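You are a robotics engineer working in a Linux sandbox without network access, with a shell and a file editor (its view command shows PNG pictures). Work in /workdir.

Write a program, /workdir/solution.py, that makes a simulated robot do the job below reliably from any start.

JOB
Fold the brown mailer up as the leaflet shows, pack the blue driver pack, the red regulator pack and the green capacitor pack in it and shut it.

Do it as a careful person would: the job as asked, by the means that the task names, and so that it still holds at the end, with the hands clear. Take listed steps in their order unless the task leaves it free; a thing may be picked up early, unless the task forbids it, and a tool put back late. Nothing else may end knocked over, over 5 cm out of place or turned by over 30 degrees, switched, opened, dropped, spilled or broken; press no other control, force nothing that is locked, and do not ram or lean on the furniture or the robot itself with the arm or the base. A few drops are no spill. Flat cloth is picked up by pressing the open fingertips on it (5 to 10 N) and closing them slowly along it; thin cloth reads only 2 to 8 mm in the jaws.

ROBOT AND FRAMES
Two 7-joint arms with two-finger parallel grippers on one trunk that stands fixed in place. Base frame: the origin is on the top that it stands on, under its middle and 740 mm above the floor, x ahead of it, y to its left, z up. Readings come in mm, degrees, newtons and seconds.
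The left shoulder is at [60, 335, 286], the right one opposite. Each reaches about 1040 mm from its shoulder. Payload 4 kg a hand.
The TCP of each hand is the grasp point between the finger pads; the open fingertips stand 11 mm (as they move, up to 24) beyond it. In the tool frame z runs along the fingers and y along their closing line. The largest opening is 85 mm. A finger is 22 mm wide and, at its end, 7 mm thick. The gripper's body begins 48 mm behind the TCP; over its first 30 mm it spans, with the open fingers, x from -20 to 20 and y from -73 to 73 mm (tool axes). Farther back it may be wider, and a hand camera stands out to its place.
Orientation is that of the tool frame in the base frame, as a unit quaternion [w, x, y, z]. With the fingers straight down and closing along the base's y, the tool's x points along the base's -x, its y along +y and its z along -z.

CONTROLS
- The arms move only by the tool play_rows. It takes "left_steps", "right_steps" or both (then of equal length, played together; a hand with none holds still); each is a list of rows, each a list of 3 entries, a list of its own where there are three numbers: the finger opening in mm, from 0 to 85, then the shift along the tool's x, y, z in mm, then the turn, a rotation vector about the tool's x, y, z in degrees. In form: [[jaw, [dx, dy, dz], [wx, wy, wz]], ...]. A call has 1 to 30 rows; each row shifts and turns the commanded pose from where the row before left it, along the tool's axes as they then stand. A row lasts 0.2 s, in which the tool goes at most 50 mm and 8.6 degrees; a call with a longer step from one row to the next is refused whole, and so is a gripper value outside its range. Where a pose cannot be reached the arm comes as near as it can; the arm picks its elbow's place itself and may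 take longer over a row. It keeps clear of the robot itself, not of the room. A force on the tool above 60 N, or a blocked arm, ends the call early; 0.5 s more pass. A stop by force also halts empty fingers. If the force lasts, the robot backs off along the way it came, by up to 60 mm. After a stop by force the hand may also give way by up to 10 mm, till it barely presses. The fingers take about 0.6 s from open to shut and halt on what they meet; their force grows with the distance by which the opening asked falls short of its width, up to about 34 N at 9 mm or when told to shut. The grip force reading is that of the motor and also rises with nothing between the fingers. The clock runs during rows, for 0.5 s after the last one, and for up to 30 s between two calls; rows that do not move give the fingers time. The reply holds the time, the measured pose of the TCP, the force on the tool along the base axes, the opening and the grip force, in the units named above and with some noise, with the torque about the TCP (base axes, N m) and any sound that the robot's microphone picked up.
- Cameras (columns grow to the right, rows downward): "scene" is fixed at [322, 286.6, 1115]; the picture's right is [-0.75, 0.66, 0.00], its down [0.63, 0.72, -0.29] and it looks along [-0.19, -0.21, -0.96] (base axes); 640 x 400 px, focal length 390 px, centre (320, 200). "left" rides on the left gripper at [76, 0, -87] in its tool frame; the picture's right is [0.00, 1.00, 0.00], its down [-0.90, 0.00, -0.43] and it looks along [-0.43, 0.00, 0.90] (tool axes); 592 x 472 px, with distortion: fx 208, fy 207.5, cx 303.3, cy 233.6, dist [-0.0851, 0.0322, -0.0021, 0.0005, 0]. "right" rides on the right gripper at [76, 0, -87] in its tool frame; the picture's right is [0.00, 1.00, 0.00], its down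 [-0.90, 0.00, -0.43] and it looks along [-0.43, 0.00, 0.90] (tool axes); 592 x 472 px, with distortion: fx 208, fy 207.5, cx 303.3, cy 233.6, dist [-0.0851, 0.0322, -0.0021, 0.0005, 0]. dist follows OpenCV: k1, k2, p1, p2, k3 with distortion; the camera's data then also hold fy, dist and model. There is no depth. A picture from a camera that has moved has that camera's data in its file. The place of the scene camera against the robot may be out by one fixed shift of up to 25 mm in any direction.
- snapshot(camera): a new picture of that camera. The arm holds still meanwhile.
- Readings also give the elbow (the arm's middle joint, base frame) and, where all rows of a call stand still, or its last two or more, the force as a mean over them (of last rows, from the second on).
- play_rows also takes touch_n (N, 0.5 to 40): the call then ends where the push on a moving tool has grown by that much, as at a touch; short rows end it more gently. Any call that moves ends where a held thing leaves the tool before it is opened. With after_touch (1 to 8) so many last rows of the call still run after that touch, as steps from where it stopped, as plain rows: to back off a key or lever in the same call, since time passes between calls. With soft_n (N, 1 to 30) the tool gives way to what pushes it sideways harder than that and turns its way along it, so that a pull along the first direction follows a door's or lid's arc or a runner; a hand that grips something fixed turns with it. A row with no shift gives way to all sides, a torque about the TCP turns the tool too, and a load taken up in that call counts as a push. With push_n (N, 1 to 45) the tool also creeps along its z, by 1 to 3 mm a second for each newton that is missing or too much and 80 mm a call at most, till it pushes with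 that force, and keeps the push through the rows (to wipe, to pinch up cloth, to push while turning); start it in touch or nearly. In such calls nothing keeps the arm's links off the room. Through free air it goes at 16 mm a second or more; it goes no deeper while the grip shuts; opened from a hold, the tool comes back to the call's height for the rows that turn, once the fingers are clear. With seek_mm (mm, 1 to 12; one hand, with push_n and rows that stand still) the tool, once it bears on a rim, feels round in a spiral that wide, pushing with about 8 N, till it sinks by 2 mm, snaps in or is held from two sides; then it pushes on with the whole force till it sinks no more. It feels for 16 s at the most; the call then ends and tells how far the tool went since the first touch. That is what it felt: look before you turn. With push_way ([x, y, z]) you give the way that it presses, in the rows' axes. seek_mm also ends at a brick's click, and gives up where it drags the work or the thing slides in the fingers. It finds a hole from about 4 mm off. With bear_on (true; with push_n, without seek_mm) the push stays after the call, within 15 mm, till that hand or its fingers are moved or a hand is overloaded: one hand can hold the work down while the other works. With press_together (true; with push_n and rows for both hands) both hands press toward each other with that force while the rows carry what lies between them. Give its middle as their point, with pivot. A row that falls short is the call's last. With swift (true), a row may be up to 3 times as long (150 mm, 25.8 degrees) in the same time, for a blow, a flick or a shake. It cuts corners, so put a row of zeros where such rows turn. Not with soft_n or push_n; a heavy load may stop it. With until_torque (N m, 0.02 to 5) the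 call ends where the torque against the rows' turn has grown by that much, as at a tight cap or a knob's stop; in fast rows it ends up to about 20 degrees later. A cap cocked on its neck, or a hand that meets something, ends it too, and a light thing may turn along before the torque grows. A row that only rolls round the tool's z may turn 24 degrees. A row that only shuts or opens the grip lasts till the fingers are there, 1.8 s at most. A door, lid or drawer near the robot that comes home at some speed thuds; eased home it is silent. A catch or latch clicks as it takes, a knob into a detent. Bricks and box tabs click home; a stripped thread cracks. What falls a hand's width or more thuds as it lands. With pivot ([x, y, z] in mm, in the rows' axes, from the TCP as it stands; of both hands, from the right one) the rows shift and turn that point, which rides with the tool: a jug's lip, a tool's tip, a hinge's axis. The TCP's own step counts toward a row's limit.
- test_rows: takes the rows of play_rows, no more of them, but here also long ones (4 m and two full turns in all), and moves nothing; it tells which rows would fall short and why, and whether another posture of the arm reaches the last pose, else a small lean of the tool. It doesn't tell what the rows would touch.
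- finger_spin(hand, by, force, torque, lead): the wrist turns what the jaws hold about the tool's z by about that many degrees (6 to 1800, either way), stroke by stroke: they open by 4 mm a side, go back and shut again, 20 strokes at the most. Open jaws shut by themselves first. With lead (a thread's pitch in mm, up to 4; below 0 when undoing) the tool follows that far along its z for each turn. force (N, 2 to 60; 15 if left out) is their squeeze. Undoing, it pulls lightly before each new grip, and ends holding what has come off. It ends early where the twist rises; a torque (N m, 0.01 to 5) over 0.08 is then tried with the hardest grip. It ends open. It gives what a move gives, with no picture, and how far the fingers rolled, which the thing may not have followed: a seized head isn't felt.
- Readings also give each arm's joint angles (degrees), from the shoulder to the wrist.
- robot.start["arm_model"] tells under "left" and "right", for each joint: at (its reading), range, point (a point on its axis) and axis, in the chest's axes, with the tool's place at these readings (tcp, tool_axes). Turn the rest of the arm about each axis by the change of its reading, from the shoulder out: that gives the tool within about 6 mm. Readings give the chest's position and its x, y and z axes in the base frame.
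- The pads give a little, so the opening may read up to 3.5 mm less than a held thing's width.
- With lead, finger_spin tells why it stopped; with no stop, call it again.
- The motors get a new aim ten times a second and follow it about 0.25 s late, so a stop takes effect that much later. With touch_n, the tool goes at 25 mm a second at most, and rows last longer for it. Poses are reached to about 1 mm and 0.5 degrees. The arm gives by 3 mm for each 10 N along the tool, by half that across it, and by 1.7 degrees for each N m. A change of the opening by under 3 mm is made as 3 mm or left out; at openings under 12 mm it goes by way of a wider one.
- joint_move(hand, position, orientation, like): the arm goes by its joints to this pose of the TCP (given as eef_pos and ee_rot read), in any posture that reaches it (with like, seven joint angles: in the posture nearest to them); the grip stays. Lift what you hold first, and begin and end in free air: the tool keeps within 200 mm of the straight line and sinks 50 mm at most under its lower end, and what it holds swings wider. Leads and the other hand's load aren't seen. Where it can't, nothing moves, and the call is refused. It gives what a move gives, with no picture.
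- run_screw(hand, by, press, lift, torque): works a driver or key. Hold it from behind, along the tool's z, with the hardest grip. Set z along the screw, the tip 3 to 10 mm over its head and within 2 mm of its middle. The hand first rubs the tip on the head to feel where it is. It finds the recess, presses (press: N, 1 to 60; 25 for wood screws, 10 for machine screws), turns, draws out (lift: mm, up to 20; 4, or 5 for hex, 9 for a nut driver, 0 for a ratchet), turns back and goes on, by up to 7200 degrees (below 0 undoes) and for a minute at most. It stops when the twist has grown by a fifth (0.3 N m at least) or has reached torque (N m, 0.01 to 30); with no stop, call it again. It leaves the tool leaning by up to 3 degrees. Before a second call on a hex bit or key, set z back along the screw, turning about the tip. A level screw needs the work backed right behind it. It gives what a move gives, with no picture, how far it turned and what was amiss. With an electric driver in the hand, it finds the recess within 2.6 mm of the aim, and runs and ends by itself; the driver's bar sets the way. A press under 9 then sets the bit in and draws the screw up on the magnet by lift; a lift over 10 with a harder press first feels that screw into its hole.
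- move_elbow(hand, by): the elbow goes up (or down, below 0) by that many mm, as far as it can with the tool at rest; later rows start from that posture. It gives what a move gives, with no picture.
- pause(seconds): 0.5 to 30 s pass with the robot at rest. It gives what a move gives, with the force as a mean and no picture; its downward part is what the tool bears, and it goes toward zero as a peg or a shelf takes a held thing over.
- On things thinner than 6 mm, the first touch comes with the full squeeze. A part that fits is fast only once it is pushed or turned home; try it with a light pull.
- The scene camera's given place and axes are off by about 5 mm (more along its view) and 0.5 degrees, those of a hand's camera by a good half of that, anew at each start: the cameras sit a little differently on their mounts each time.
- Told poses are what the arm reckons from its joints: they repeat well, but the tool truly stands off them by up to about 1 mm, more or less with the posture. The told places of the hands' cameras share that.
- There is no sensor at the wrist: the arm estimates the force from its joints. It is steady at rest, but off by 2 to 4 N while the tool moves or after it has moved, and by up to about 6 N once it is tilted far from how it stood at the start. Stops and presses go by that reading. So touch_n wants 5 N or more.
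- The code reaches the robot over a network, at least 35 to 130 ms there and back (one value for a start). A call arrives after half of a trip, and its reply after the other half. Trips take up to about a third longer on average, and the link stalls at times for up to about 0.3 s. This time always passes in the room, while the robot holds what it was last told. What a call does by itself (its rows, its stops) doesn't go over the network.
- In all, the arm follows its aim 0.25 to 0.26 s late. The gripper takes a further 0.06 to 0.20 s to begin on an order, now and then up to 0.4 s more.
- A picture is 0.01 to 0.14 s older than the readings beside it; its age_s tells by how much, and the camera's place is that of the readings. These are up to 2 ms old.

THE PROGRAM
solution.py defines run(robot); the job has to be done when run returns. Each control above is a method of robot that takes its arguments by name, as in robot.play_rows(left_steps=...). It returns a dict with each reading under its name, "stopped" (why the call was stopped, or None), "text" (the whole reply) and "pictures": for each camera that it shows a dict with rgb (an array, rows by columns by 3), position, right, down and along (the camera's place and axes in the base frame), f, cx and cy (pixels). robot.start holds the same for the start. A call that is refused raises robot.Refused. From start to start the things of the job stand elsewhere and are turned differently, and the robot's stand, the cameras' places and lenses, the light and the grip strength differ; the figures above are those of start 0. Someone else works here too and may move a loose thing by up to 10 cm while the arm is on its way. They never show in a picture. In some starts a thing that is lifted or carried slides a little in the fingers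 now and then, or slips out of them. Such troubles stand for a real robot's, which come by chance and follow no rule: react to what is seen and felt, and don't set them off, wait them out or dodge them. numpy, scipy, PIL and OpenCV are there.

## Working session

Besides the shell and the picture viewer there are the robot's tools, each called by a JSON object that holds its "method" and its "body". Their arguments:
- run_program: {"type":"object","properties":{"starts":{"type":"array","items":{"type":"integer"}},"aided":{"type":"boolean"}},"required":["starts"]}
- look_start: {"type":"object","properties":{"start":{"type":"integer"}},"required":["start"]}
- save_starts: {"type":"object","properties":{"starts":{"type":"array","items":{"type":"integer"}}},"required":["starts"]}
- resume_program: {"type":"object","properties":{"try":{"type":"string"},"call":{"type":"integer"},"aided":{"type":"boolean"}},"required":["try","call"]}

Start 0 reads:
t: 0.0
left_eef_pos: [520.9, 521.5, 300.0]
left_ee_rot: [0.001, -0.001, 1.0, 0.0]
left_wrist_force: [0.0, 0.0, 0.0]
left_moment: [0.0, 0.0, 0.0]
left_grip_width: 85.2
left_grasp_force: 0.1
left_joint angles: [3.0, 30.5, 44.7, 74.1, -21.0, 83.6, -140.2]
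left_elbow: [277.0, 325.9, 645.9]
right_eef_pos: [376.3, 16.9, 256.9]
right_ee_rot: [0.001, 0.001, 1.0, 0.0]
right_wrist_force: [0.0, 0.0, 0.0]
right_moment: [0.0, 0.0, 0.0]
right_grip_width: 85.2
right_grasp_force: 0.1
right_joint angles: [45.7, 24.2, -2.7, 84.9, 1.2, 70.7, 131.4]
right_elbow: [184.0, -210.0, 669.9]
chest position: [-0.1, -0.1, 285.8]
chest axes: [[1.0, -0.0002, 0.0], [0.0002, 1.0, 0.0], [0.0, 0.0, 1.0]]
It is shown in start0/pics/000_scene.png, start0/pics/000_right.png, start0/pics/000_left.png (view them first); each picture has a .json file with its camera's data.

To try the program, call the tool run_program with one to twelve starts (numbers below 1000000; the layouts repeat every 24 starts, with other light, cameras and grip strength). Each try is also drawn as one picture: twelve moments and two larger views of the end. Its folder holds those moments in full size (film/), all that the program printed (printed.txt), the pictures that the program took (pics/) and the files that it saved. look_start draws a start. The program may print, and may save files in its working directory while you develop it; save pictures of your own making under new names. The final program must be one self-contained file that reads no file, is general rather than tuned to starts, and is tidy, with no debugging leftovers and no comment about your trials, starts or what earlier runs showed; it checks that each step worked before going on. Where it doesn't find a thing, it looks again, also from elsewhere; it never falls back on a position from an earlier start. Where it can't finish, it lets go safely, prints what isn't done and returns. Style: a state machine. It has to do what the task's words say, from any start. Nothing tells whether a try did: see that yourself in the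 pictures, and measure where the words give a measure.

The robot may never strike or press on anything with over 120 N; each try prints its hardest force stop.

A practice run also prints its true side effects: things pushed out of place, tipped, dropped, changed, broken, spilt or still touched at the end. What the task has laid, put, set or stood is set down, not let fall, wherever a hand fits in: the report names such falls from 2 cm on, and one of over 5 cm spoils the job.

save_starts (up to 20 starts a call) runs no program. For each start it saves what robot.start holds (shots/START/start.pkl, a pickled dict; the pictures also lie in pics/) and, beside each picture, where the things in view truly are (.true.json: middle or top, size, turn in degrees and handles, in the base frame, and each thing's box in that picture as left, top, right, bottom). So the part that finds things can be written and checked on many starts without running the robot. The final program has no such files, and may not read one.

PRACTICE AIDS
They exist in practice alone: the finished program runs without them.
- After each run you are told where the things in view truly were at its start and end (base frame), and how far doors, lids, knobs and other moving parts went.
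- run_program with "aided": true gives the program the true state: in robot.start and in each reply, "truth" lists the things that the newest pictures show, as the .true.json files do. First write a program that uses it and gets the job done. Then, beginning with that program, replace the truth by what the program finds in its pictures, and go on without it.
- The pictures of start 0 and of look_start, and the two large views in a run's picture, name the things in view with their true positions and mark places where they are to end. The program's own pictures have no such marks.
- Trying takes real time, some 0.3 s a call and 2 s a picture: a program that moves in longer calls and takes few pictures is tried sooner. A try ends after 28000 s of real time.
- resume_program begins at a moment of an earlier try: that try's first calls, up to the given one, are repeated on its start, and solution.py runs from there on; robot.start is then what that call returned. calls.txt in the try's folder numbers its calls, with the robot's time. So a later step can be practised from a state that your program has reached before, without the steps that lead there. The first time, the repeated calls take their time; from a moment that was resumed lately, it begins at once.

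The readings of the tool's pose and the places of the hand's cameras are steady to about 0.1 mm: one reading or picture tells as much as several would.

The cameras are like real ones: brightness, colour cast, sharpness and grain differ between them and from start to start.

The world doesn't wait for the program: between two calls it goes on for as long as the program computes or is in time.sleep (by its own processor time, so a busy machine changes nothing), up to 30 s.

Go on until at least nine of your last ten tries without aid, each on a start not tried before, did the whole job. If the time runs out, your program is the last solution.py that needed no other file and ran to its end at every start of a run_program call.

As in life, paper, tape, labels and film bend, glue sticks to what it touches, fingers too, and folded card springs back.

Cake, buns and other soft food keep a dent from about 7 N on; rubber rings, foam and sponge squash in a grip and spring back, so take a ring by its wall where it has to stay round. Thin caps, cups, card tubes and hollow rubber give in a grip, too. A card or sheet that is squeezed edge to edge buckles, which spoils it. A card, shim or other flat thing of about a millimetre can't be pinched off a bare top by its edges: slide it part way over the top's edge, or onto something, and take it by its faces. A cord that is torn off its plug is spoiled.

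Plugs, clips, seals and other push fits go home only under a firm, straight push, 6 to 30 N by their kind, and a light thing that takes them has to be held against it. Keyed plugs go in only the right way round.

```bash
cd /workdir; ls -laR . | head -50; cat start0/pics/*.json; nproc; free -g; python3 -c "import cv2, scipy, numpy; print(cv2.__version__, scipy.__version__, numpy.__version__)"
```

```text
.:
total 16
drwxr-xr-x  4 agent agent 4096 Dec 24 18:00 .
drwxr-xr-x 22 root  root  4096 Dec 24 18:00 ..
drwxr-xr-x  2 agent agent 4096 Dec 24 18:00 pics
drwxr-xr-x  3 agent agent 4096 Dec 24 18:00 start0

./pics:
total 8
drwxr-xr-x 2 agent agent 4096 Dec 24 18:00 .
drwxr-xr-x 4 agent agent 4096 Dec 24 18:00 ..

./start0:
total 12
drwxr-xr-x 3 agent agent 4096 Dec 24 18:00 .
drwxr-xr-x 4 agent agent 4096 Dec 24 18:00 ..
drwxr-xr-x 2 agent agent 4096 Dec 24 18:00 pics

./start0/pics:
total 1028
drwxr-xr-x 2 agent agent   4096 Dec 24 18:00 .
drwxr-xr-x 3 agent agent   4096 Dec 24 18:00 ..
-rw-r--r-- 1 agent agent    271 Jan  1  1970 000_left.json
-rw-r--r-- 1 agent agent 295010 Jan  1  1970 000_left.png
-rw-r--r-- 1 agent agent    269 Jan  1  1970 000_right.json
-rw-r--r-- 1 agent agent 345973 Jan  1  1970 000_right.png
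-rw-r--r-- 1 agent agent    195 Jan  1  1970 000_scene.json
-rw-r--r-- 1 agent agent 384645 Jan  1  1970 000_scene.png
{"position": [444.9, 520.5, 384.9], "right": [-0.0005, 1.0, 0.002], "down": [0.9029, -0.0004, 0.4299], "along": [0.4299, 0.0021, -0.9029], "f": 208.0, "cx": 303.3, "cy": 233.6, "fy": 207.5, "dist": [-0.0851, 0.0322, -0.0021, 0.0005, 0], "model": "radial", "age_s": 0.028}{"position": [300.4, 17.1, 343.4], "right": [0.0011, 1.0, 0.0022], "down": [0.9026, -0.002, 0.4305], "along": [0.4305, 0.0015, -0.9026], "f": 208.0, "cx": 303.3, "cy": 233.6, "fy": 207.5, "dist": [-0.0851, 0.0322, -0.0021, 0.0005, 0], "model": "radial", "age_s": 0.014}{"position": [322.0, 286.6, 1115.0], "right": [-0.7501, 0.6614, 0.0], "down": [0.6338, 0.7188, -0.2857], "along": [-0.189, -0.2143, -0.9583], "f": 389.8, "cx": 320.0, "cy": 200.0, "age_s": 0.075}2
               total        used        free      shared  buff/cache   available
Mem:               3           0           3           0           0           3
Swap:              0           0           0
4.12.0 1.16.1 2.3.5
```

View /workdir/start0/pics/000_scene.png

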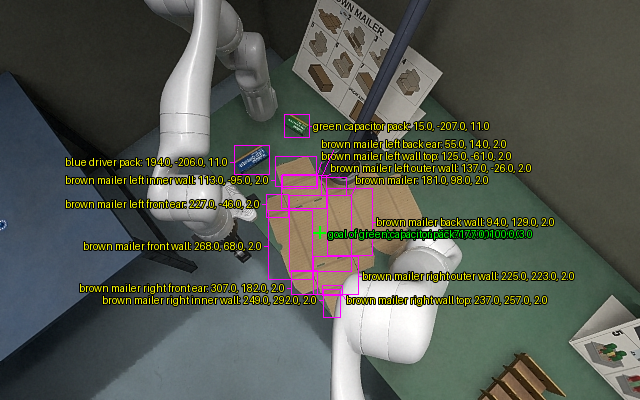

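View /workdir/start0/pics/000_right.png

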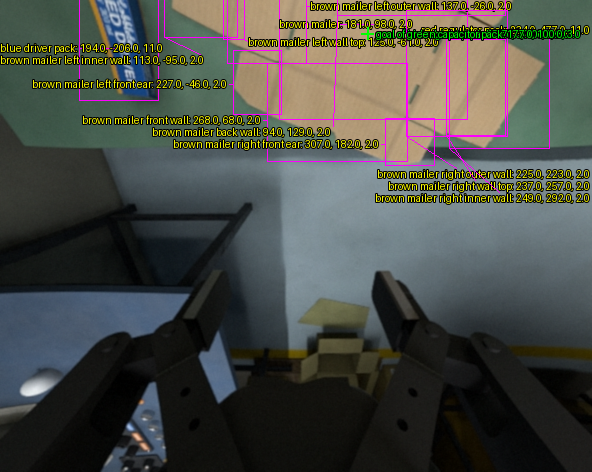

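View /workdir/start0/pics/000_left.png

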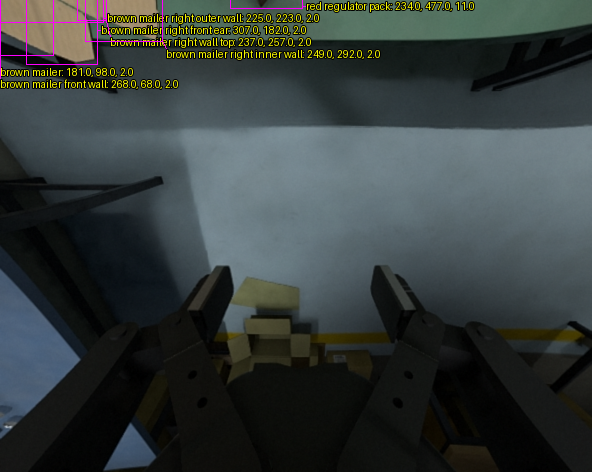

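{"method": "save_starts", "body": {"starts": [0,1,2,3,4,5,6,7,8,9,10,11]}}

```text
shots/0: start.pkl, pics/000_scene.true.json, pics/000_right.true.json, pics/000_left.true.json
shots/1: start.pkl, pics/000_scene.true.json, pics/000_right.true.json, pics/000_left.true.json
shots/2: start.pkl, pics/000_scene.true.json, pics/000_right.true.json, pics/000_left.true.json
shots/3: start.pkl, pics/000_scene.true.json, pics/000_right.true.json, pics/000_left.true.json
shots/4: start.pkl, pics/000_scene.true.json, pics/000_right.true.json, pics/000_left.true.json
shots/5: start.pkl, pics/000_scene.true.json, pics/000_right.true.json, pics/000_left.true.json
shots/6: start.pkl, pics/000_scene.true.json, pics/000_right.true.json, pics/000_left.true.json
shots/7: start.pkl, pics/000_scene.true.json, pics/000_right.true.json, pics/000_left.true.json
shots/8: start.pkl, pics/000_scene.true.json, pics/000_right.true.json, pics/000_left.true.json
shots/9: start.pkl, pics/000_scene.true.json, pics/000_right.true.json, pics/000_left.true.json
shots/10: start.pkl, pics/000_scene.true.json, pics/000_right.true.json, pics/000_left.true.json
shots/11: start.pkl, pics/000_scene.true.json, pics/000_right.true.json, pics/000_left.true.json
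```

{"method": "look_start", "body": {"start": 1}}

```text
t: 0.0
left_eef_pos: [420.4, 187.0, 312.5]
left_ee_rot: [0.0, -0.001, 1.0, 0.0]
left_wrist_force: [0.0, 0.0, 0.0]
left_moment: [0.0, 0.0, 0.0]
left_grip_width: 85.2
left_grasp_force: 0.0
left_joint angles: [-3.5, 13.9, -31.8, 91.8, 7.5, 76.4, 150.6]
left_elbow: [157.1, 342.0, 694.9]
right_eef_pos: [424.2, -178.2, 305.0]
right_ee_rot: [0.001, 0.0, 1.0, 0.001]
right_wrist_force: [0.0, 0.0, 0.0]
right_moment: [0.0, 0.0, 0.0]
right_grip_width: 85.2
right_grasp_force: 0.1
right_joint angles: [-11.9, 17.7, -45.9, 91.6, 13.0, 76.1, 144.2]
right_elbow: [179.0, -362.1, 688.1]
chest position: [-0.1, -0.1, 285.8]
chest axes: [[1.0, 0.0004, 0.0], [-0.0004, 1.0, 0.0], [0.0, 0.0, 1.0]]
pictures: runs/002_start1/pics/000_scene.png, runs/002_start1/pics/000_right.png, runs/002_start1/pics/000_left.png
```

```bash
cd /workdir; ls -R shots/0 runs; cat shots/0/pics/000_scene.true.json; echo; python3 -c "
import pickle
d=pickle.load(open('shots/0/start.pkl','rb'))
for k,v in d.items():
    if k=='pictures':
        for c,p in v.items(): print(c,{a:(b if a!='rgb' else b.shape) for a,b in p.items()})
    else: print(k,':',v)
"
```

```text
runs:
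002_start1

runs/002_start1:
pics

runs/002_start1/pics:
000_left.json
000_left.png
000_right.json
000_right.png
000_scene.json
000_scene.png

shots/0:
pics
start.pkl

shots/0/pics:
000_left.json
000_left.png
000_left.true.json
000_right.json
000_right.png
000_right.true.json
000_scene.json
000_scene.png
000_scene.true.json
{"time_s": 0.0, "things": [{"name": "brown mailer", "centre": [181.0, 98.0, 2.0], "size": [196.0, 118.0, 3.0], "yaw": 71.0, "tilt": 0, "foot_top_z": [0.0, 3.0], "box": [289, 195, 351, 271]}, {"name": "blue driver pack", "centre": [194.0, -206.0, 11.0], "size": [100.0, 40.0, 22.0], "yaw": -6.0, "tilt": 0, "foot_top_z": [0.0, 22.0], "box": [234, 145, 269, 174]}, {"name": "brown mailer inside", "top": [177.0, 100.0, 3.0], "size": [152.0, 91.0], "yaw": 71.0}, {"name": "red regulator pack", "centre": [234.0, 477.0, 11.0], "size": [75.0, 46.0, 22.0], "yaw": 129.0, "tilt": 0, "foot_top_z": [0.0, 22.0]}, {"name": "green capacitor pack", "centre": [15.0, -207.0, 11.0], "size": [70.0, 36.0, 22.0], "yaw": -74.0, "tilt": 0, "foot_top_z": [0.0, 22.0], "box": [284, 114, 309, 137]}, {"name": "brown mailer front wall", "centre": [268.0, 68.0, 2.0], "moves": "turns", "axis": [-0.33, -0.94, 0.0], "pivot": [237.0, 79.0, 2.0], "now": 0.0, "shut_open": [90.0, 0.0], "box": [268, 210, 312, 279]}, {"name": "brown mailer left front ear", "centre": [227.0, -46.0, 2.0], "handles": [[216.0, -65.0, 2.0]], "moves": "turns", "axis": [-0.94, 0.33, 0.0], "pivot": [237.0, -22.0, 2.0], "now": -0.0, "shut_open": [90.0, 0.0], "box": [266, 194, 288, 217]}, {"name": "brown mailer right front ear", "centre": [307.0, 182.0, 2.0], "handles": [[310.0, 203.0, 2.0]], "moves": "turns", "axis": [0.94, -0.33, 0.0], "pivot": [300.0, 157.0, 2.0], "now": -0.0, "shut_open": [90.0, 0.0], "box": [291, 270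, 317, 294]}, {"name": "brown mailer left outer wall", "centre": [137.0, -26.0, 2.0], "moves": "turns", "axis": [-0.94, 0.33, 0.0], "pivot": [148.0, 6.0, 2.0], "now": -0.0, "shut_open": [90.0, 0.0], "box": [281, 175, 326, 208]}, {"name": "brown mailer right outer wall", "centre": [225.0, 223.0, 2.0], "moves": "turns", "axis": [0.94, -0.33, 0.0], "pivot": [214.0, 191.0, 2.0], "now": -0.0, "shut_open": [90.0, 0.0], "box": [313, 256, 358, 294]}, {"name": "brown mailer left wall top", "centre": [125.0, -61.0, 2.0], "moves": "turns", "axis": [-0.94, 0.33, 0.0], "pivot": [126.0, -58.0, 2.0], "now": 0.0, "shut_open": [90.0, 0.0], "box": [282, 174, 317, 188]}, {"name": "brown mailer right wall top", "centre": [237.0, 257.0, 2.0], "moves": "turns", "axis": [0.94, -0.33, 0.0], "pivot": [236.0, 254.0, 2.0], "now": 0.0, "shut_open": [90.0, 0.0], "box": [322, 285, 342, 295]}, {"name": "brown mailer left inner wall", "centre": [113.0, -95.0, 2.0], "handles": [[104.0, -119.0, 2.0]], "moves": "turns", "axis": [-0.94, 0.33, 0.0], "pivot": [124.0, -64.0, 2.0], "now": 0.0, "shut_open": [90.0, 0.0], "box": [275, 156, 316, 186]}, {"name": "brown mailer right inner wall", "centre": [249.0, 292.0, 2.0], "handles": [[258.0, 316.0, 2.0]], "moves": "turns", "axis": [0.94, -0.33, 0.0], "pivot": [238.0, 261.0, 2.0], "now": 0.0, "shut_open": [90.0, 0.0], "box": [323, 289, 340, 317]}, {"name": "brown mailer back wall", "centre": [94.0, 129.0, 2.0], "moves": "turns", "axis": [0.33, 0.94, 0.0], "pivot": [125.0, 118.0, 2.0], "now": -0.0, "shut_open": [90.0, 0.0], "box": [327, 188, 372, 255]}, {"name": "brown mailer left back ear", "centre": [55.0, 14.0, 2.0], "handles": [[52.0, -7.0, 2.0]], "moves": "turns", "axis": [-0.94, 0.33, 0.0], "pivot": [62.0, 40.0, 2.0], "now": 0.0, "shut_open": [90.0, 0.0], "box":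 [321, 177, 346, 195]}]}
stopped : None
text : t: 0.0
left_eef_pos: [520.9, 521.5, 300.0]
left_ee_rot: [0.001, -0.001, 1.0, 0.0]
left_wrist_force: [0.0, 0.0, 0.0]
left_moment: [0.0, 0.0, 0.0]
left_grip_width: 85.2
left_grasp_force: 0.1
left_joint angles: [3.0, 30.5, 44.7, 74.1, -21.0, 83.6, -140.2]
left_elbow: [277.0, 325.9, 645.9]
right_eef_pos: [376.3, 16.9, 256.9]
right_ee_rot: [0.001, 0.001, 1.0, 0.0]
right_wrist_force: [0.0, 0.0, 0.0]
right_moment: [0.0, 0.0, 0.0]
right_grip_width: 85.2
right_grasp_force: 0.1
right_joint angles: [45.7, 24.2, -2.7, 84.9, 1.2, 70.7, 131.4]
right_elbow: [184.0, -210.0, 669.9]
chest position: [-0.1, -0.1, 285.8]
chest axes: [[1.0, -0.0002, 0.0], [0.0002, 1.0, 0.0], [0.0, 0.0, 1.0]]
t : 0.0
left_eef_pos : [520.9, 521.5, 300.0]
left_ee_rot : [0.001, -0.001, 1.0, 0.0]
left_wrist_force : [0.0, 0.0, 0.0]
left_moment : [0.0, 0.0, 0.0]
left_grip_width : 85.2
left_grasp_force : 0.1
left_joint angles : [3.0, 30.5, 44.7, 74.1, -21.0, 83.6, -140.2]
left_elbow : [277.0, 325.9, 645.9]
right_eef_pos : [376.3, 16.9, 256.9]
right_ee_rot : [0.001, 0.001, 1.0, 0.0]
right_wrist_force : [0.0, 0.0, 0.0]
right_moment : [0.0, 0.0, 0.0]
right_grip_width : 85.2
right_grasp_force : 0.1
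right_joint angles : [45.7, 24.2, -2.7, 84.9, 1.2, 70.7, 131.4]
right_elbow : [184.0, -210.0, 669.9]
chest position : [-0.1, -0.1, 285.8]
chest axes : [[1.0, -0.0002, 0.0], [0.0002, 1.0, 0.0], [0.0, 0.0, 1.0]]
scene {'position': array([ 322. ,  286.6, 1115. ]), 'right': array([-0.7501,  0.6614,  0.    ]), 'down': array([ 0.6338,  0.7188, -0.2857]), 'along': array([-0.189 , -0.2143, -0.9583]), 'f': 389.8, 'cx': 320.0, 'cy': 200.0, 'age_s': 0.075, 'rgb': (400, 640, 3)}
right {'position': array([300.4,  17.1, 343.4]), 'right': array([0.0011, 1.    , 0.0022]), 'down': array([ 0.9026, -0.002 ,  0.4305]), 'along': array([ 0.4305,  0.0015, -0.9026]), 'f': 208.0, 'cx': 303.3, 'cy': 233.6, 'fy': 207.5, 'dist': array([-0.0851,  0.0322, -0.0021,  0.0005,  0.    ]), 'model': 'radial', 'age_s': 0.014, 'rgb': (472, 592, 3)}
left {'position': array([444.9, 520.5, 384.9]), 'right': array([-5.e-04,  1.e+00,  2.e-03]), 'down': array([ 9.029e-01, -4.000e-04,  4.299e-01]), 'along': array([ 0.4299,  0.0021, -0.9029]), 'f': 208.0, 'cx': 303.3, 'cy': 233.6, 'fy': 207.5, 'dist': array([-0.0851,  0.0322, -0.0021,  0.0005,  0.    ]), 'model': 'radial', 'age_s': 0.028, 'rgb': (472, 592, 3)}
arm_model : {'left': {'at': [2.98, 30.45, 44.7, 74.07, -21.03, 83.64, -140.16], 'range': [[-175.0, 175.0], [-126.0, 126.0], [-175.0, 175.0], [2.0, 145.0], [-175.0, 175.0], [-117.0, 117.0], [-175.0, 175.0]], 'point': [[60.0, 330.0, -128.3], [60.3, 335.4, 0.0], [167.1, 336.2, 181.4], [277.2, 325.9, 360.5], [439.7, 454.1, 335.3], [520.6, 521.5, 323.7], [520.9, 521.4, 156.2]], 'axis': [[0.0, 0.0, -1.0], [0.052, 0.9986, 0.0], [0.5061, -0.0264, 0.8621], [-0.5686, 0.7413, 0.3565], [0.7625, 0.6376, -0.1098], [-0.6415, 0.7671, -0.0002], [0.0009, 0.0004, -1.0]], 'slides': [False, False, False, False, False, False, False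], 'tcp': [521.0, 521.5, 14.2], 'tool_axes': [[-1.0, -0.0011, -0.0009], [-0.0012, 1.0, 0.0004], [0.0009, 0.0004, -1.0]]}, 'right': {'at': [45.69, 24.25, -2.72, 84.94, 1.22, 70.75, 131.38], 'range': [[-175.0, 175.0], [-126.0, 126.0], [-175.0, 175.0], [2.0, 145.0], [-175.0, 175.0], [-117.0, 117.0], [-175.0, 175.0]], 'point': [[60.0, -330.0, -128.3], [63.8, -333.8, 0.0], [128.8, -276.4, 191.9], [184.3, -210.3, 383.8], [309.9, -58.5, 315.5], [376.0, 16.7, 280.7], [376.1, 16.9, 113.3]], 'axis': [[0.0, 0.0, 1.0], [-0.7156, 0.6985, 0.0], [-0.2868, -0.2939, -0.9118], [-0.745, 0.6667, 0.0195], [-0.6251, -0.7081, 0.3283], [-0.7498, 0.6617, -0.0006], [-0.0015, -0.0008, 1.0]], 'slides': [False, False, False, False, False, False, False], 'tcp': [376.3, 17.0, -28.8], 'tool_axes': [[-1.0, 0.0008, -0.0015], [0.0008, 1.0, 0.0008], [0.0015, 0.0008, -1.0]]}}
```

View /workdir/runs/002_start1/pics/000_scene.png

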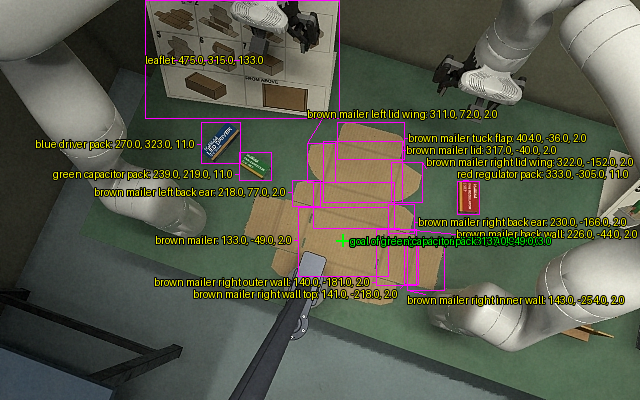

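```bash
cd /workdir; mkdir -p tmp; python3 -c "
import pickle, cv2, numpy as np
for g in range(2):
    ims=[pickle.load(open(f'shots/{i}/start.pkl','rb'))['pictures']['scene']['rgb'] for i in range(6*g,6*g+6)]
    m=np.vstack([np.hstack(ims[0:2]),np.hstack(ims[2:4]),np.hstack(ims[4:6])])
    cv2.imwrite(f'tmp/m{g}.png',m[:,:,::-1])
"
for i in 0 1 2 3 4 5 6 7 8 9 10 11; do python3 -c "
import json,pickle
d=pickle.load(open('shots/$i/start.pkl','rb'))
print('== $i', d['left_eef_pos'], d['right_eef_pos'], d['pictures']['scene']['position'], d['arm_model']['left']['point'][0], d['arm_model']['right']['point'][0], d['chest position'])
seen={}
for c in ['scene','left','right']:
    for t in json.load(open('shots/$i/pics/000_%s.true.json'%c))['things']:
        seen[t['name']]=t
for n,t in seen.items():
    if 'size' in t: print('  ',n,t.get('centre',t.get('top')),t['size'],t['yaw'])
"; done
```

```text
== 0 [520.9, 521.5, 300.0] [376.3, 16.9, 256.9] [ 322.   286.6 1115. ] [60.0, 330.0, -128.3] [60.0, -330.0, -128.3] [-0.1, -0.1, 285.8]
   brown mailer [181.0, 98.0, 2.0] [196.0, 118.0, 3.0] 71.0
   blue driver pack [194.0, -206.0, 11.0] [100.0, 40.0, 22.0] -6.0
   brown mailer inside [177.0, 100.0, 3.0] [152.0, 91.0] 71.0
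   red regulator pack [234.0, 477.0, 11.0] [75.0, 46.0, 22.0] 129.0
   green capacitor pack [15.0, -207.0, 11.0] [70.0, 36.0, 22.0] -74.0
== 1 [420.4, 187.0, 312.5] [424.2, -178.2, 305.0] [  -1.2  -47.3 1046.5] [60.0, 330.0, -128.3] [60.0, -330.0, -128.3] [-0.1, -0.1, 285.8]
   brown mailer [133.0, -49.0, 2.0] [196.0, 118.0, 3.0] -87.0
   blue driver pack [270.0, 323.0, 11.0] [100.0, 40.0, 22.0] -20.0
   brown mailer inside [137.0, -49.0, 3.0] [152.0, 91.0] -87.0
   red regulator pack [333.0, -305.0, 11.0] [75.0, 46.0, 22.0] -164.0
   green capacitor pack [239.0, 219.0, 11.0] [70.0, 36.0, 22.0] -104.0
   leaflet [475.0, 315.0, 133.0] [420.0, 193.0, 265.0] -79.0
== 2 [509.2, 365.2, 264.5] [452.5, -76.6, 330.8] [-249.8  203.4 1370.9] [60.0, 330.0, -128.3] [60.0, -330.0, -128.3] [-0.2, 0.1, 286.0]
   brown mailer [151.0, -6.0, 2.0] [196.0, 118.0, 3.0] -104.0
   blue driver pack [55.0, 206.0, 11.0] [100.0, 40.0, 22.0] 1.0
   brown mailer inside [155.0, -7.0, 3.0] [152.0, 91.0] -104.0
   red regulator pack [179.0, -416.0, 11.0] [75.0, 46.0, 22.0] 180.0
   green capacitor pack [214.0, 363.0, 11.0] [70.0, 36.0, 22.0] 48.0
   leaflet [428.0, 330.0, 133.0] [420.0, 193.0, 265.0] -85.0
== 3 [542.7, -30.5, 292.3] [416.3, -626.6, 329.6] [ 543.3 -963.7  664.2] [60.0, 330.0, -128.3] [60.0, -330.0, -128.3] [-0.2, -0.0, 285.9]
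   brown mailer [280.0, -150.0, 2.0] [196.0, 118.0, 3.0] 123.0
   blue driver pack [231.0, -439.0, 11.0] [100.0, 40.0, 22.0] 179.0
   brown mailer inside [277.0, -152.0, 3.0] [152.0, 91.0] 123.0
   green capacitor pack [145.0, -556.0, 11.0] [70.0, 36.0, 22.0] -153.0
== 4 [441.4, 587.4, 293.6] [499.3, -335.1, 244.4] [-201.3 1167.1  763.8] [60.0, 330.0, -128.3] [60.0, -330.0, -128.3] [-0.1, 0.1, 285.7]
   brown mailer [197.0, 367.0, 2.0] [196.0, 118.0, 3.0] -100.0
   blue driver pack [46.0, 730.0, 11.0] [100.0, 40.0, 22.0] -81.0
   brown mailer inside [200.0, 366.0, 3.0] [152.0, 91.0] -100.0
   red regulator pack [228.0, 41.0, 11.0] [75.0, 46.0, 22.0] 120.0
   green capacitor pack [306.0, 679.0, 11.0] [70.0, 36.0, 22.0] 46.0
   leaflet [512.0, 729.0, 133.0] [420.0, 193.0, 265.0] -93.0
   card divider [202.0, -200.0, 48.0] [120.0, 3.0, 80.0] -90.0
   grid tote [180.0, -430.0, 36.0] [136.0, 136.0, 72.0] -90.0
== 5 [540.2, -60.7, 293.8] [456.1, -613.9, 303.2] [ 1010.4 -1037.7   908.1] [60.0, 330.0, -128.3] [60.0, -330.0, -128.3] [-0.0, 0.0, 285.8]
   brown mailer [340.0, -168.0, 2.0] [196.0, 118.0, 3.0] 80.0
   blue driver pack [115.0, -560.0, 11.0] [100.0, 40.0, 22.0] 48.0
   brown mailer inside [336.0, -167.0, 3.0] [152.0, 91.0] 80.0
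   red regulator pack [173.0, 149.0, 11.0] [75.0, 46.0, 22.0] -174.0
   green capacitor pack [278.0, -595.0, 11.0] [70.0, 36.0, 22.0] -70.0
== 6 [543.2, -14.0, 331.0] [415.9, -399.5, 298.2] [-78.9  -6.3 785. ] [60.0, 330.0, -128.3] [60.0, -330.0, -128.3] [-0.1, -0.0, 285.8]
   brown mailer [214.0, -44.0, 2.0] [196.0, 118.0, 3.0] 60.0
   blue driver pack [262.0, -316.0, 11.0] [100.0, 40.0, 22.0] -36.0
   brown mailer inside [210.0, -42.0, 3.0] [152.0, 91.0] 60.0
   red regulator pack [159.0, 314.0, 11.0] [75.0, 46.0, 22.0] 70.0
   green capacitor pack [211.0, -464.0, 11.0] [70.0, 36.0, 22.0] 47.0
== 7 [542.1, -39.6, 297.0] [448.0, -468.5, 236.0] [ 364.4 -740.6  916.3] [60.0, 330.0, -128.3] [60.0, -330.0, -128.3] [-0.2, 0.0, 285.8]
   brown mailer [212.0, -130.0, 2.0] [196.0, 118.0, 3.0] 59.0
   blue driver pack [230.0, -384.0, 11.0] [100.0, 40.0, 22.0] -45.0
   brown mailer inside [208.0, -128.0, 3.0] [152.0, 91.0] 59.0
   red regulator pack [166.0, 235.0, 11.0] [75.0, 46.0, 22.0] -24.0
   green capacitor pack [183.0, -492.0, 11.0] [70.0, 36.0, 22.0] -156.0
== 8 [427.6, 335.7, 328.3] [536.6, -88.3, 241.7] [ 555.4   12.8 1076.9] [60.0, 330.0, -128.3] [60.0, -330.0, -128.3] [-0.1, -0.0, 285.7]
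   brown mailer [237.0, 100.0, 2.0] [196.0, 118.0, 3.0] 80.0
   blue driver pack [40.0, -153.0, 11.0] [100.0, 40.0, 22.0] -53.0
   brown mailer inside [233.0, 100.0, 3.0] [152.0, 91.0] 80.0
   red regulator pack [184.0, 428.0, 11.0] [75.0, 46.0, 22.0] 153.0
   green capacitor pack [287.0, -204.0, 11.0] [70.0, 36.0, 22.0] -93.0
== 9 [539.1, -68.8, 296.4] [452.8, -434.0, 287.2] [ 721.3 -762.2  497. ] [60.0, 330.0, -128.3] [60.0, -330.0, -128.3] [-0.1, -0.2, 285.6]
   brown mailer [163.0, -75.0, 2.0] [196.0, 118.0, 3.0] 55.0
   blue driver pack [269.0, -309.0, 11.0] [100.0, 40.0, 22.0] -85.0
   brown mailer inside [160.0, -72.0, 3.0] [152.0, 91.0] 55.0
   red regulator pack [214.0, 319.0, 11.0] [75.0, 46.0, 22.0] -162.0
   green capacitor pack [188.0, -354.0, 11.0] [70.0, 36.0, 22.0] -173.0
== 10 [450.5, 304.6, 324.0] [435.3, -147.8, 303.2] [372.5 142.2 997.3] [60.0, 330.0, -128.3] [60.0, -330.0, -128.3] [-0.0, -0.1, 285.9]
   brown mailer [180.0, 61.0, 2.0] [196.0, 118.0, 3.0] 97.0
   blue driver pack [188.0, -295.0, 11.0] [100.0, 40.0, 22.0] -60.0
   brown mailer inside [176.0, 60.0, 3.0] [152.0, 91.0] 97.0
   red regulator pack [260.0, 390.0, 11.0] [75.0, 46.0, 22.0] -81.0
   green capacitor pack [70.0, -165.0, 11.0] [70.0, 36.0, 22.0] 145.0
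== 11 [535.2, -91.6, 255.0] [417.8, -467.2, 259.8] [ 387.4 -940.1  754.9] [60.0, 330.0, -128.3] [60.0, -330.0, -128.3] [-0.0, -0.0, 285.8]
   brown mailer [339.0, -232.0, 2.0] [196.0, 118.0, 3.0] 74.0
   blue driver pack [101.0, -596.0, 11.0] [100.0, 40.0, 22.0] -9.0
   brown mailer inside [335.0, -231.0, 3.0] [152.0, 91.0] 74.0
   red regulator pack [211.0, 110.0, 11.0] [75.0, 46.0, 22.0] -47.0
   green capacitor pack [168.0, -468.0, 11.0] [70.0, 36.0, 22.0] 17.0
```

View /workdir/tmp/m0.png

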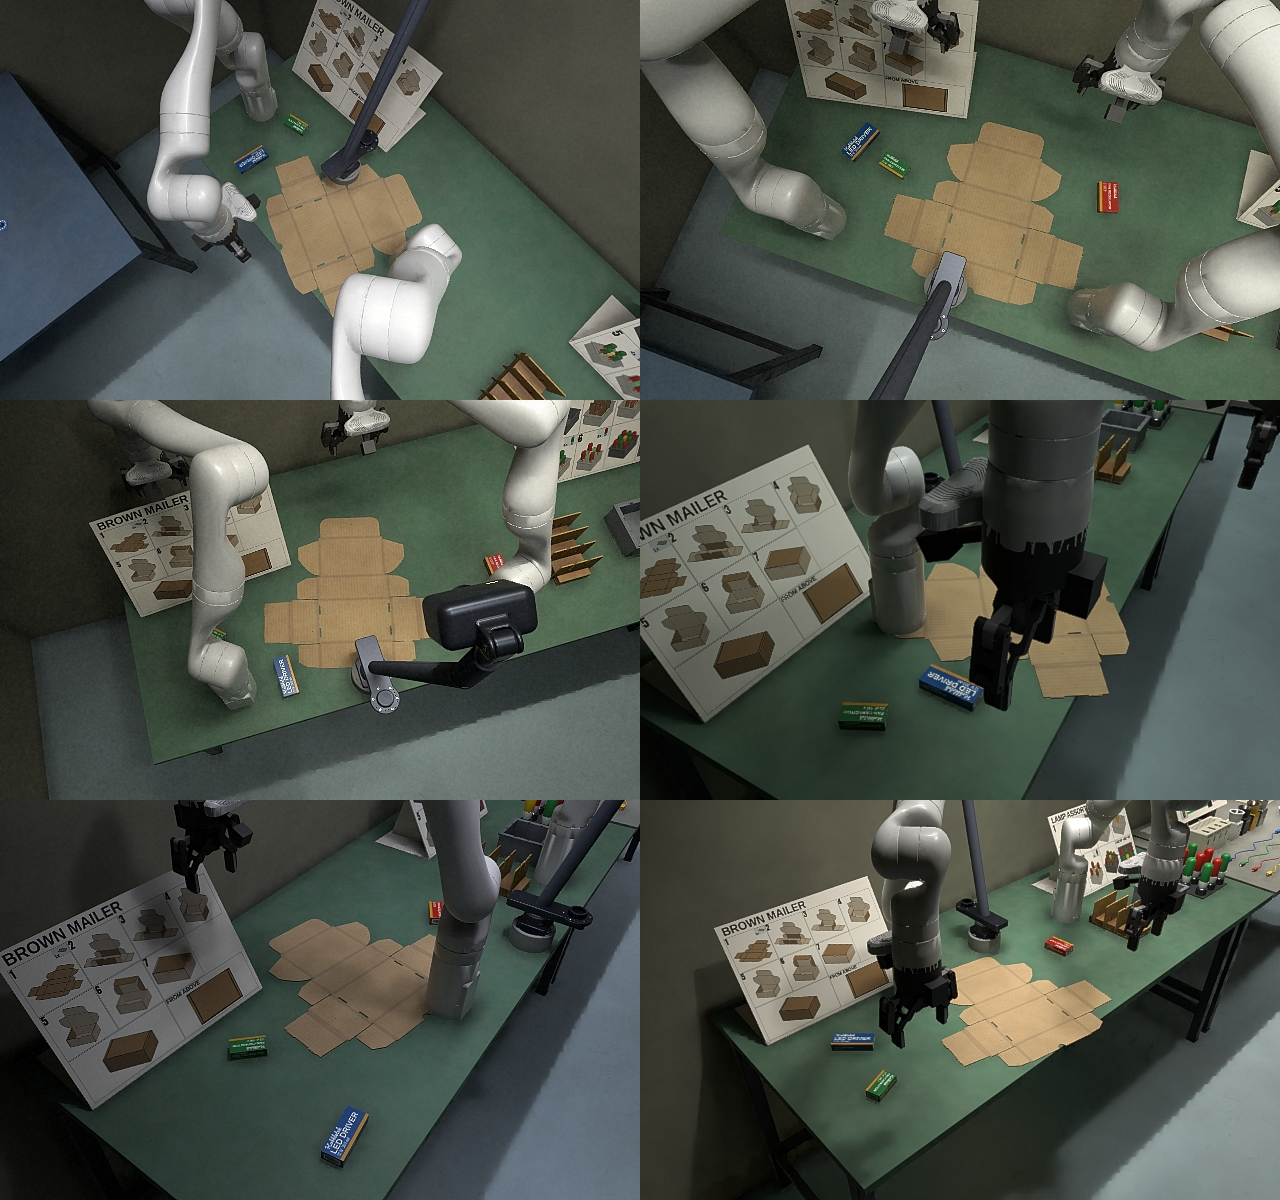

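View /workdir/tmp/m1.png

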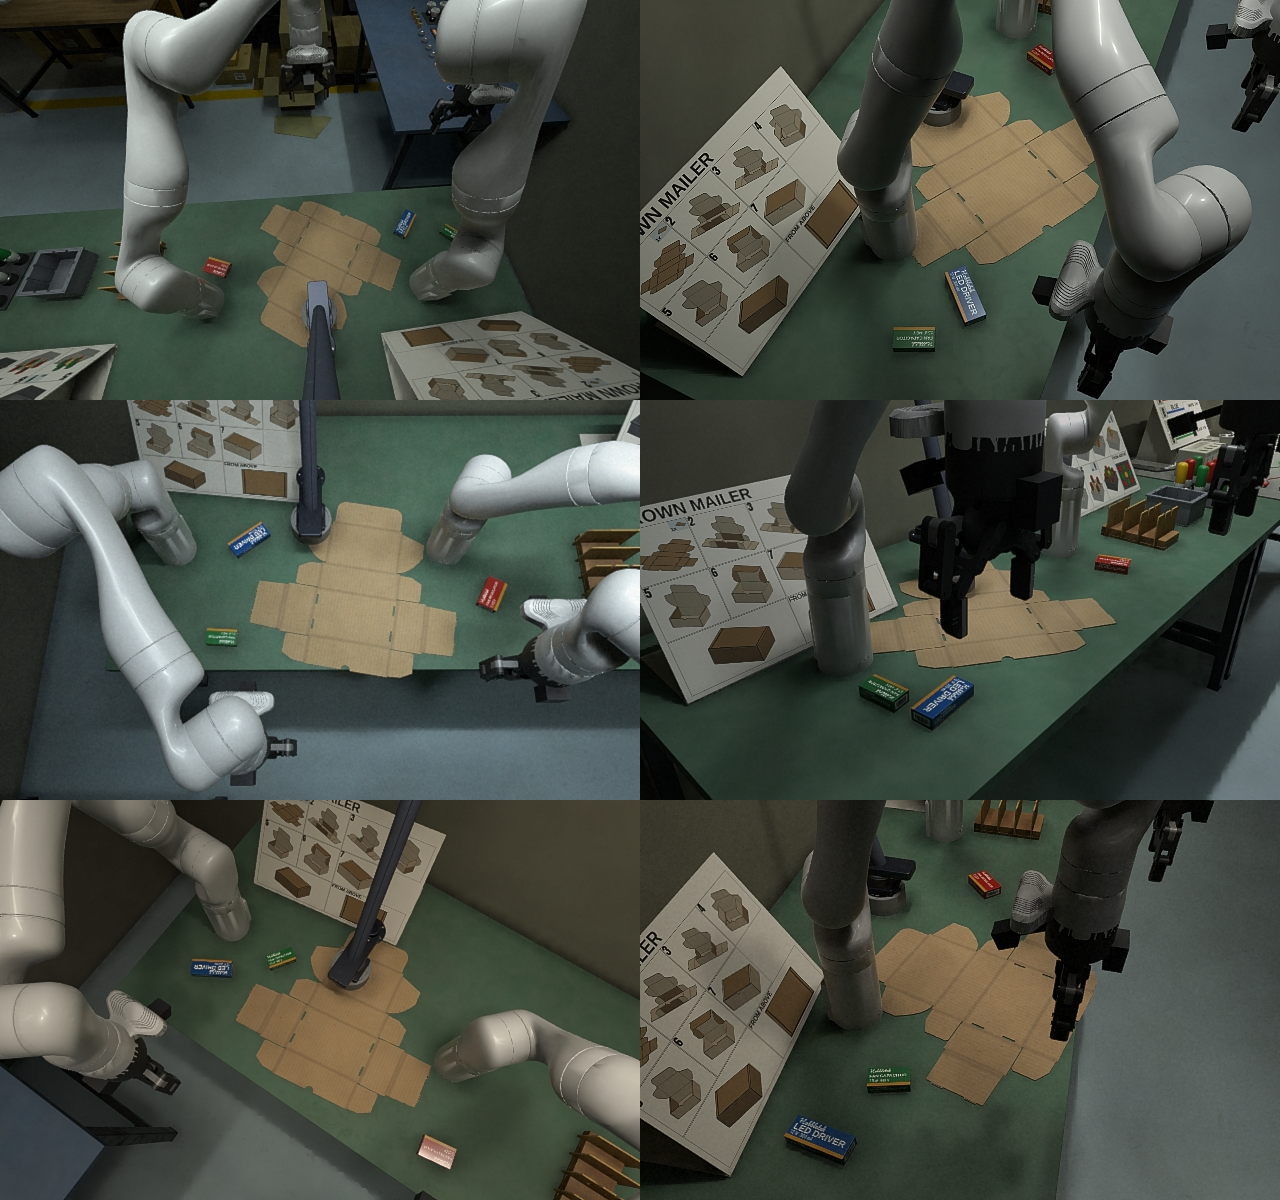

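{"method": "save_starts", "body": {"starts": [12,13,14,15,16,17,18,19,20,21,22,23]}}

```text
shots/12: start.pkl, pics/000_scene.true.json, pics/000_right.true.json, pics/000_left.true.json
shots/13: start.pkl, pics/000_scene.true.json, pics/000_right.true.json, pics/000_left.true.json
shots/14: start.pkl, pics/000_scene.true.json, pics/000_right.true.json, pics/000_left.true.json
shots/15: start.pkl, pics/000_scene.true.json, pics/000_right.true.json, pics/000_left.true.json
shots/16: start.pkl, pics/000_scene.true.json, pics/000_right.true.json, pics/000_left.true.json
shots/17: start.pkl, pics/000_scene.true.json, pics/000_right.true.json, pics/000_left.true.json
shots/18: start.pkl, pics/000_scene.true.json, pics/000_right.true.json, pics/000_left.true.json
shots/19: start.pkl, pics/000_scene.true.json, pics/000_right.true.json, pics/000_left.true.json
shots/20: start.pkl, pics/000_scene.true.json, pics/000_right.true.json, pics/000_left.true.json
shots/21: start.pkl, pics/000_scene.true.json, pics/000_right.true.json, pics/000_left.true.json
shots/22: start.pkl, pics/000_scene.true.json, pics/000_right.true.json, pics/000_left.true.json
shots/23: start.pkl, pics/000_scene.true.json, pics/000_right.true.json, pics/000_left.true.json
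```

```bash
cd /workdir; python3 -c "
import pickle, cv2, numpy as np
for g in range(2,4):
    ims=[pickle.load(open(f'shots/{i}/start.pkl','rb'))['pictures']['scene']['rgb'] for i in range(6*g,6*g+6)]
    m=np.vstack([np.hstack(ims[0:2]),np.hstack(ims[2:4]),np.hstack(ims[4:6])])
    cv2.imwrite(f'tmp/m{g}.png',m[:,:,::-1])
"
for i in 12 13 14 15 16 17 18 19 20 21 22 23; do python3 -c "
import json,pickle
d=pickle.load(open('shots/$i/start.pkl','rb'))
print('== $i', d['left_eef_pos'], d['right_eef_pos'], d['pictures']['scene']['position'])
seen={}
for c in ['scene','left','right']:
    for t in json.load(open('shots/$i/pics/000_%s.true.json'%c))['things']:
        seen[t['name']]=t
for n,t in seen.items():
    if 'size' in t and 'inside' not in n: print('  ',n,t.get('centre',t.get('top')),t['size'],t['yaw'])
"; done
```

```text
== 12 [414.2, 200.6, 315.3] [442.4, -125.9, 285.9] [ 591.4 -642.1  784.3]
   brown mailer [240.0, 62.0, 2.0] [196.0, 118.0, 3.0] 73.0
   blue driver pack [211.0, -263.0, 11.0] [100.0, 40.0, 22.0] -22.0
   red regulator pack [204.0, 362.0, 11.0] [75.0, 46.0, 22.0] -163.0
   green capacitor pack [71.0, -169.0, 11.0] [70.0, 36.0, 22.0] 85.0
== 13 [417.9, 347.6, 336.9] [452.8, -79.4, 320.6] [ 454.9   70.7 1089.2]
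   brown mailer [209.0, 103.0, 2.0] [196.0, 118.0, 3.0] 82.0
   blue driver pack [291.0, -188.0, 11.0] [100.0, 40.0, 22.0] 175.0
   red regulator pack [199.0, 391.0, 11.0] [75.0, 46.0, 22.0] -12.0
   green capacitor pack [117.0, -184.0, 11.0] [70.0, 36.0, 22.0] -64.0
== 14 [376.6, -14.3, 334.7] [499.9, -467.0, 242.9] [ 538.7 -277.6 1360. ]
   brown mailer [224.0, -24.0, 2.0] [196.0, 118.0, 3.0] 94.0
   blue driver pack [238.0, -349.0, 11.0] [100.0, 40.0, 22.0] -61.0
   red regulator pack [60.0, 197.0, 11.0] [75.0, 46.0, 22.0] -151.0
   green capacitor pack [27.0, -234.0, 11.0] [70.0, 36.0, 22.0] 12.0
== 15 [543.7, -0.2, 309.3] [439.0, -611.0, 296.6] [ 639.8 -137.6 1003.1]
   brown mailer [326.0, -115.0, 2.0] [196.0, 118.0, 3.0] 73.0
   blue driver pack [369.0, -366.0, 11.0] [100.0, 40.0, 22.0] -146.0
   red regulator pack [290.0, 200.0, 11.0] [75.0, 46.0, 22.0] 14.0
   green capacitor pack [230.0, -424.0, 11.0] [70.0, 36.0, 22.0] 29.0
== 16 [543.3, 21.3, 299.3] [430.6, -412.3, 331.7] [ 386.8  179.5 1019.8]
   brown mailer [265.0, 9.0, 2.0] [196.0, 118.0, 3.0] 84.0
   blue driver pack [219.0, -319.0, 11.0] [100.0, 40.0, 22.0] 160.0
   green capacitor pack [7.0, -230.0, 11.0] [70.0, 36.0, 22.0] 42.0
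== 17 [537.0, 87.3, 307.5] [374.5, -266.1, 327.1] [ 561.2 -568.5  890.6]
   brown mailer [248.0, -1.0, 2.0] [196.0, 118.0, 3.0] 77.0
   blue driver pack [242.0, -440.0, 11.0] [100.0, 40.0, 22.0] -122.0
   red regulator pack [369.0, 340.0, 11.0] [75.0, 46.0, 22.0] -89.0
   green capacitor pack [194.0, -334.0, 11.0] [70.0, 36.0, 22.0] -9.0
== 18 [508.8, 416.4, 313.8] [451.6, -84.2, 286.8] [ 686.2 -539.6  837.1]
   brown mailer [230.0, 90.0, 2.0] [196.0, 118.0, 3.0] 103.0
   blue driver pack [236.0, -225.0, 11.0] [100.0, 40.0, 22.0] -169.0
   red regulator pack [191.0, 392.0, 11.0] [75.0, 46.0, 22.0] -125.0
   green capacitor pack [379.0, -121.0, 11.0] [70.0, 36.0, 22.0] 168.0
   card divider [242.0, 650.0, 48.0] [120.0, 3.0, 80.0] 90.0
== 19 [484.5, 246.2, 239.0] [443.4, -121.0, 313.4] [ 542.5   39.9 1083.2]
   brown mailer [199.0, 78.0, 2.0] [196.0, 118.0, 3.0] 63.0
   blue driver pack [333.0, -301.0, 11.0] [100.0, 40.0, 22.0] -167.0
   red regulator pack [243.0, 395.0, 11.0] [75.0, 46.0, 22.0] 67.0
   green capacitor pack [238.0, -211.0, 11.0] [70.0, 36.0, 22.0] 79.0
== 20 [542.3, 28.9, 340.5] [518.0, -365.2, 308.4] [ 568.3  -26.3 1392.6]
   brown mailer [271.0, -34.0, 2.0] [196.0, 118.0, 3.0] 83.0
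   blue driver pack [185.0, -341.0, 11.0] [100.0, 40.0, 22.0] 27.0
   red regulator pack [256.0, 312.0, 11.0] [75.0, 46.0, 22.0] 97.0
   green capacitor pack [50.0, -224.0, 11.0] [70.0, 36.0, 22.0] 136.0
== 21 [374.6, -40.5, 280.5] [417.2, -597.0, 259.1] [1624.  1319.3  902.7]
   brown mailer [169.0, -119.0, 2.0] [196.0, 118.0, 3.0] 70.0
   blue driver pack [325.0, -407.0, 11.0] [100.0, 40.0, 22.0] -167.0
   red regulator pack [165.0, 248.0, 11.0] [75.0, 46.0, 22.0] 165.0
   green capacitor pack [208.0, -432.0, 11.0] [70.0, 36.0, 22.0] -167.0
== 22 [371.4, -57.4, 271.1] [470.0, -588.0, 243.2] [ 361.2 -238.4 1065.7]
   brown mailer [196.0, -93.0, 2.0] [196.0, 118.0, 3.0] 76.0
   blue driver pack [212.0, -385.0, 11.0] [100.0, 40.0, 22.0] -114.0
   red regulator pack [70.0, 150.0, 11.0] [75.0, 46.0, 22.0] -1.0
== 23 [441.2, 131.8, 247.6] [461.8, -287.9, 258.2] [ 617.    80.2 1390. ]
   brown mailer [212.0, 46.0, 2.0] [196.0, 118.0, 3.0] 124.0
   blue driver pack [277.0, -274.0, 11.0] [100.0, 40.0, 22.0] 52.0
   red regulator pack [197.0, 326.0, 11.0] [75.0, 46.0, 22.0] 137.0
   green capacitor pack [163.0, -273.0, 11.0] [70.0, 36.0, 22.0] 62.0
```

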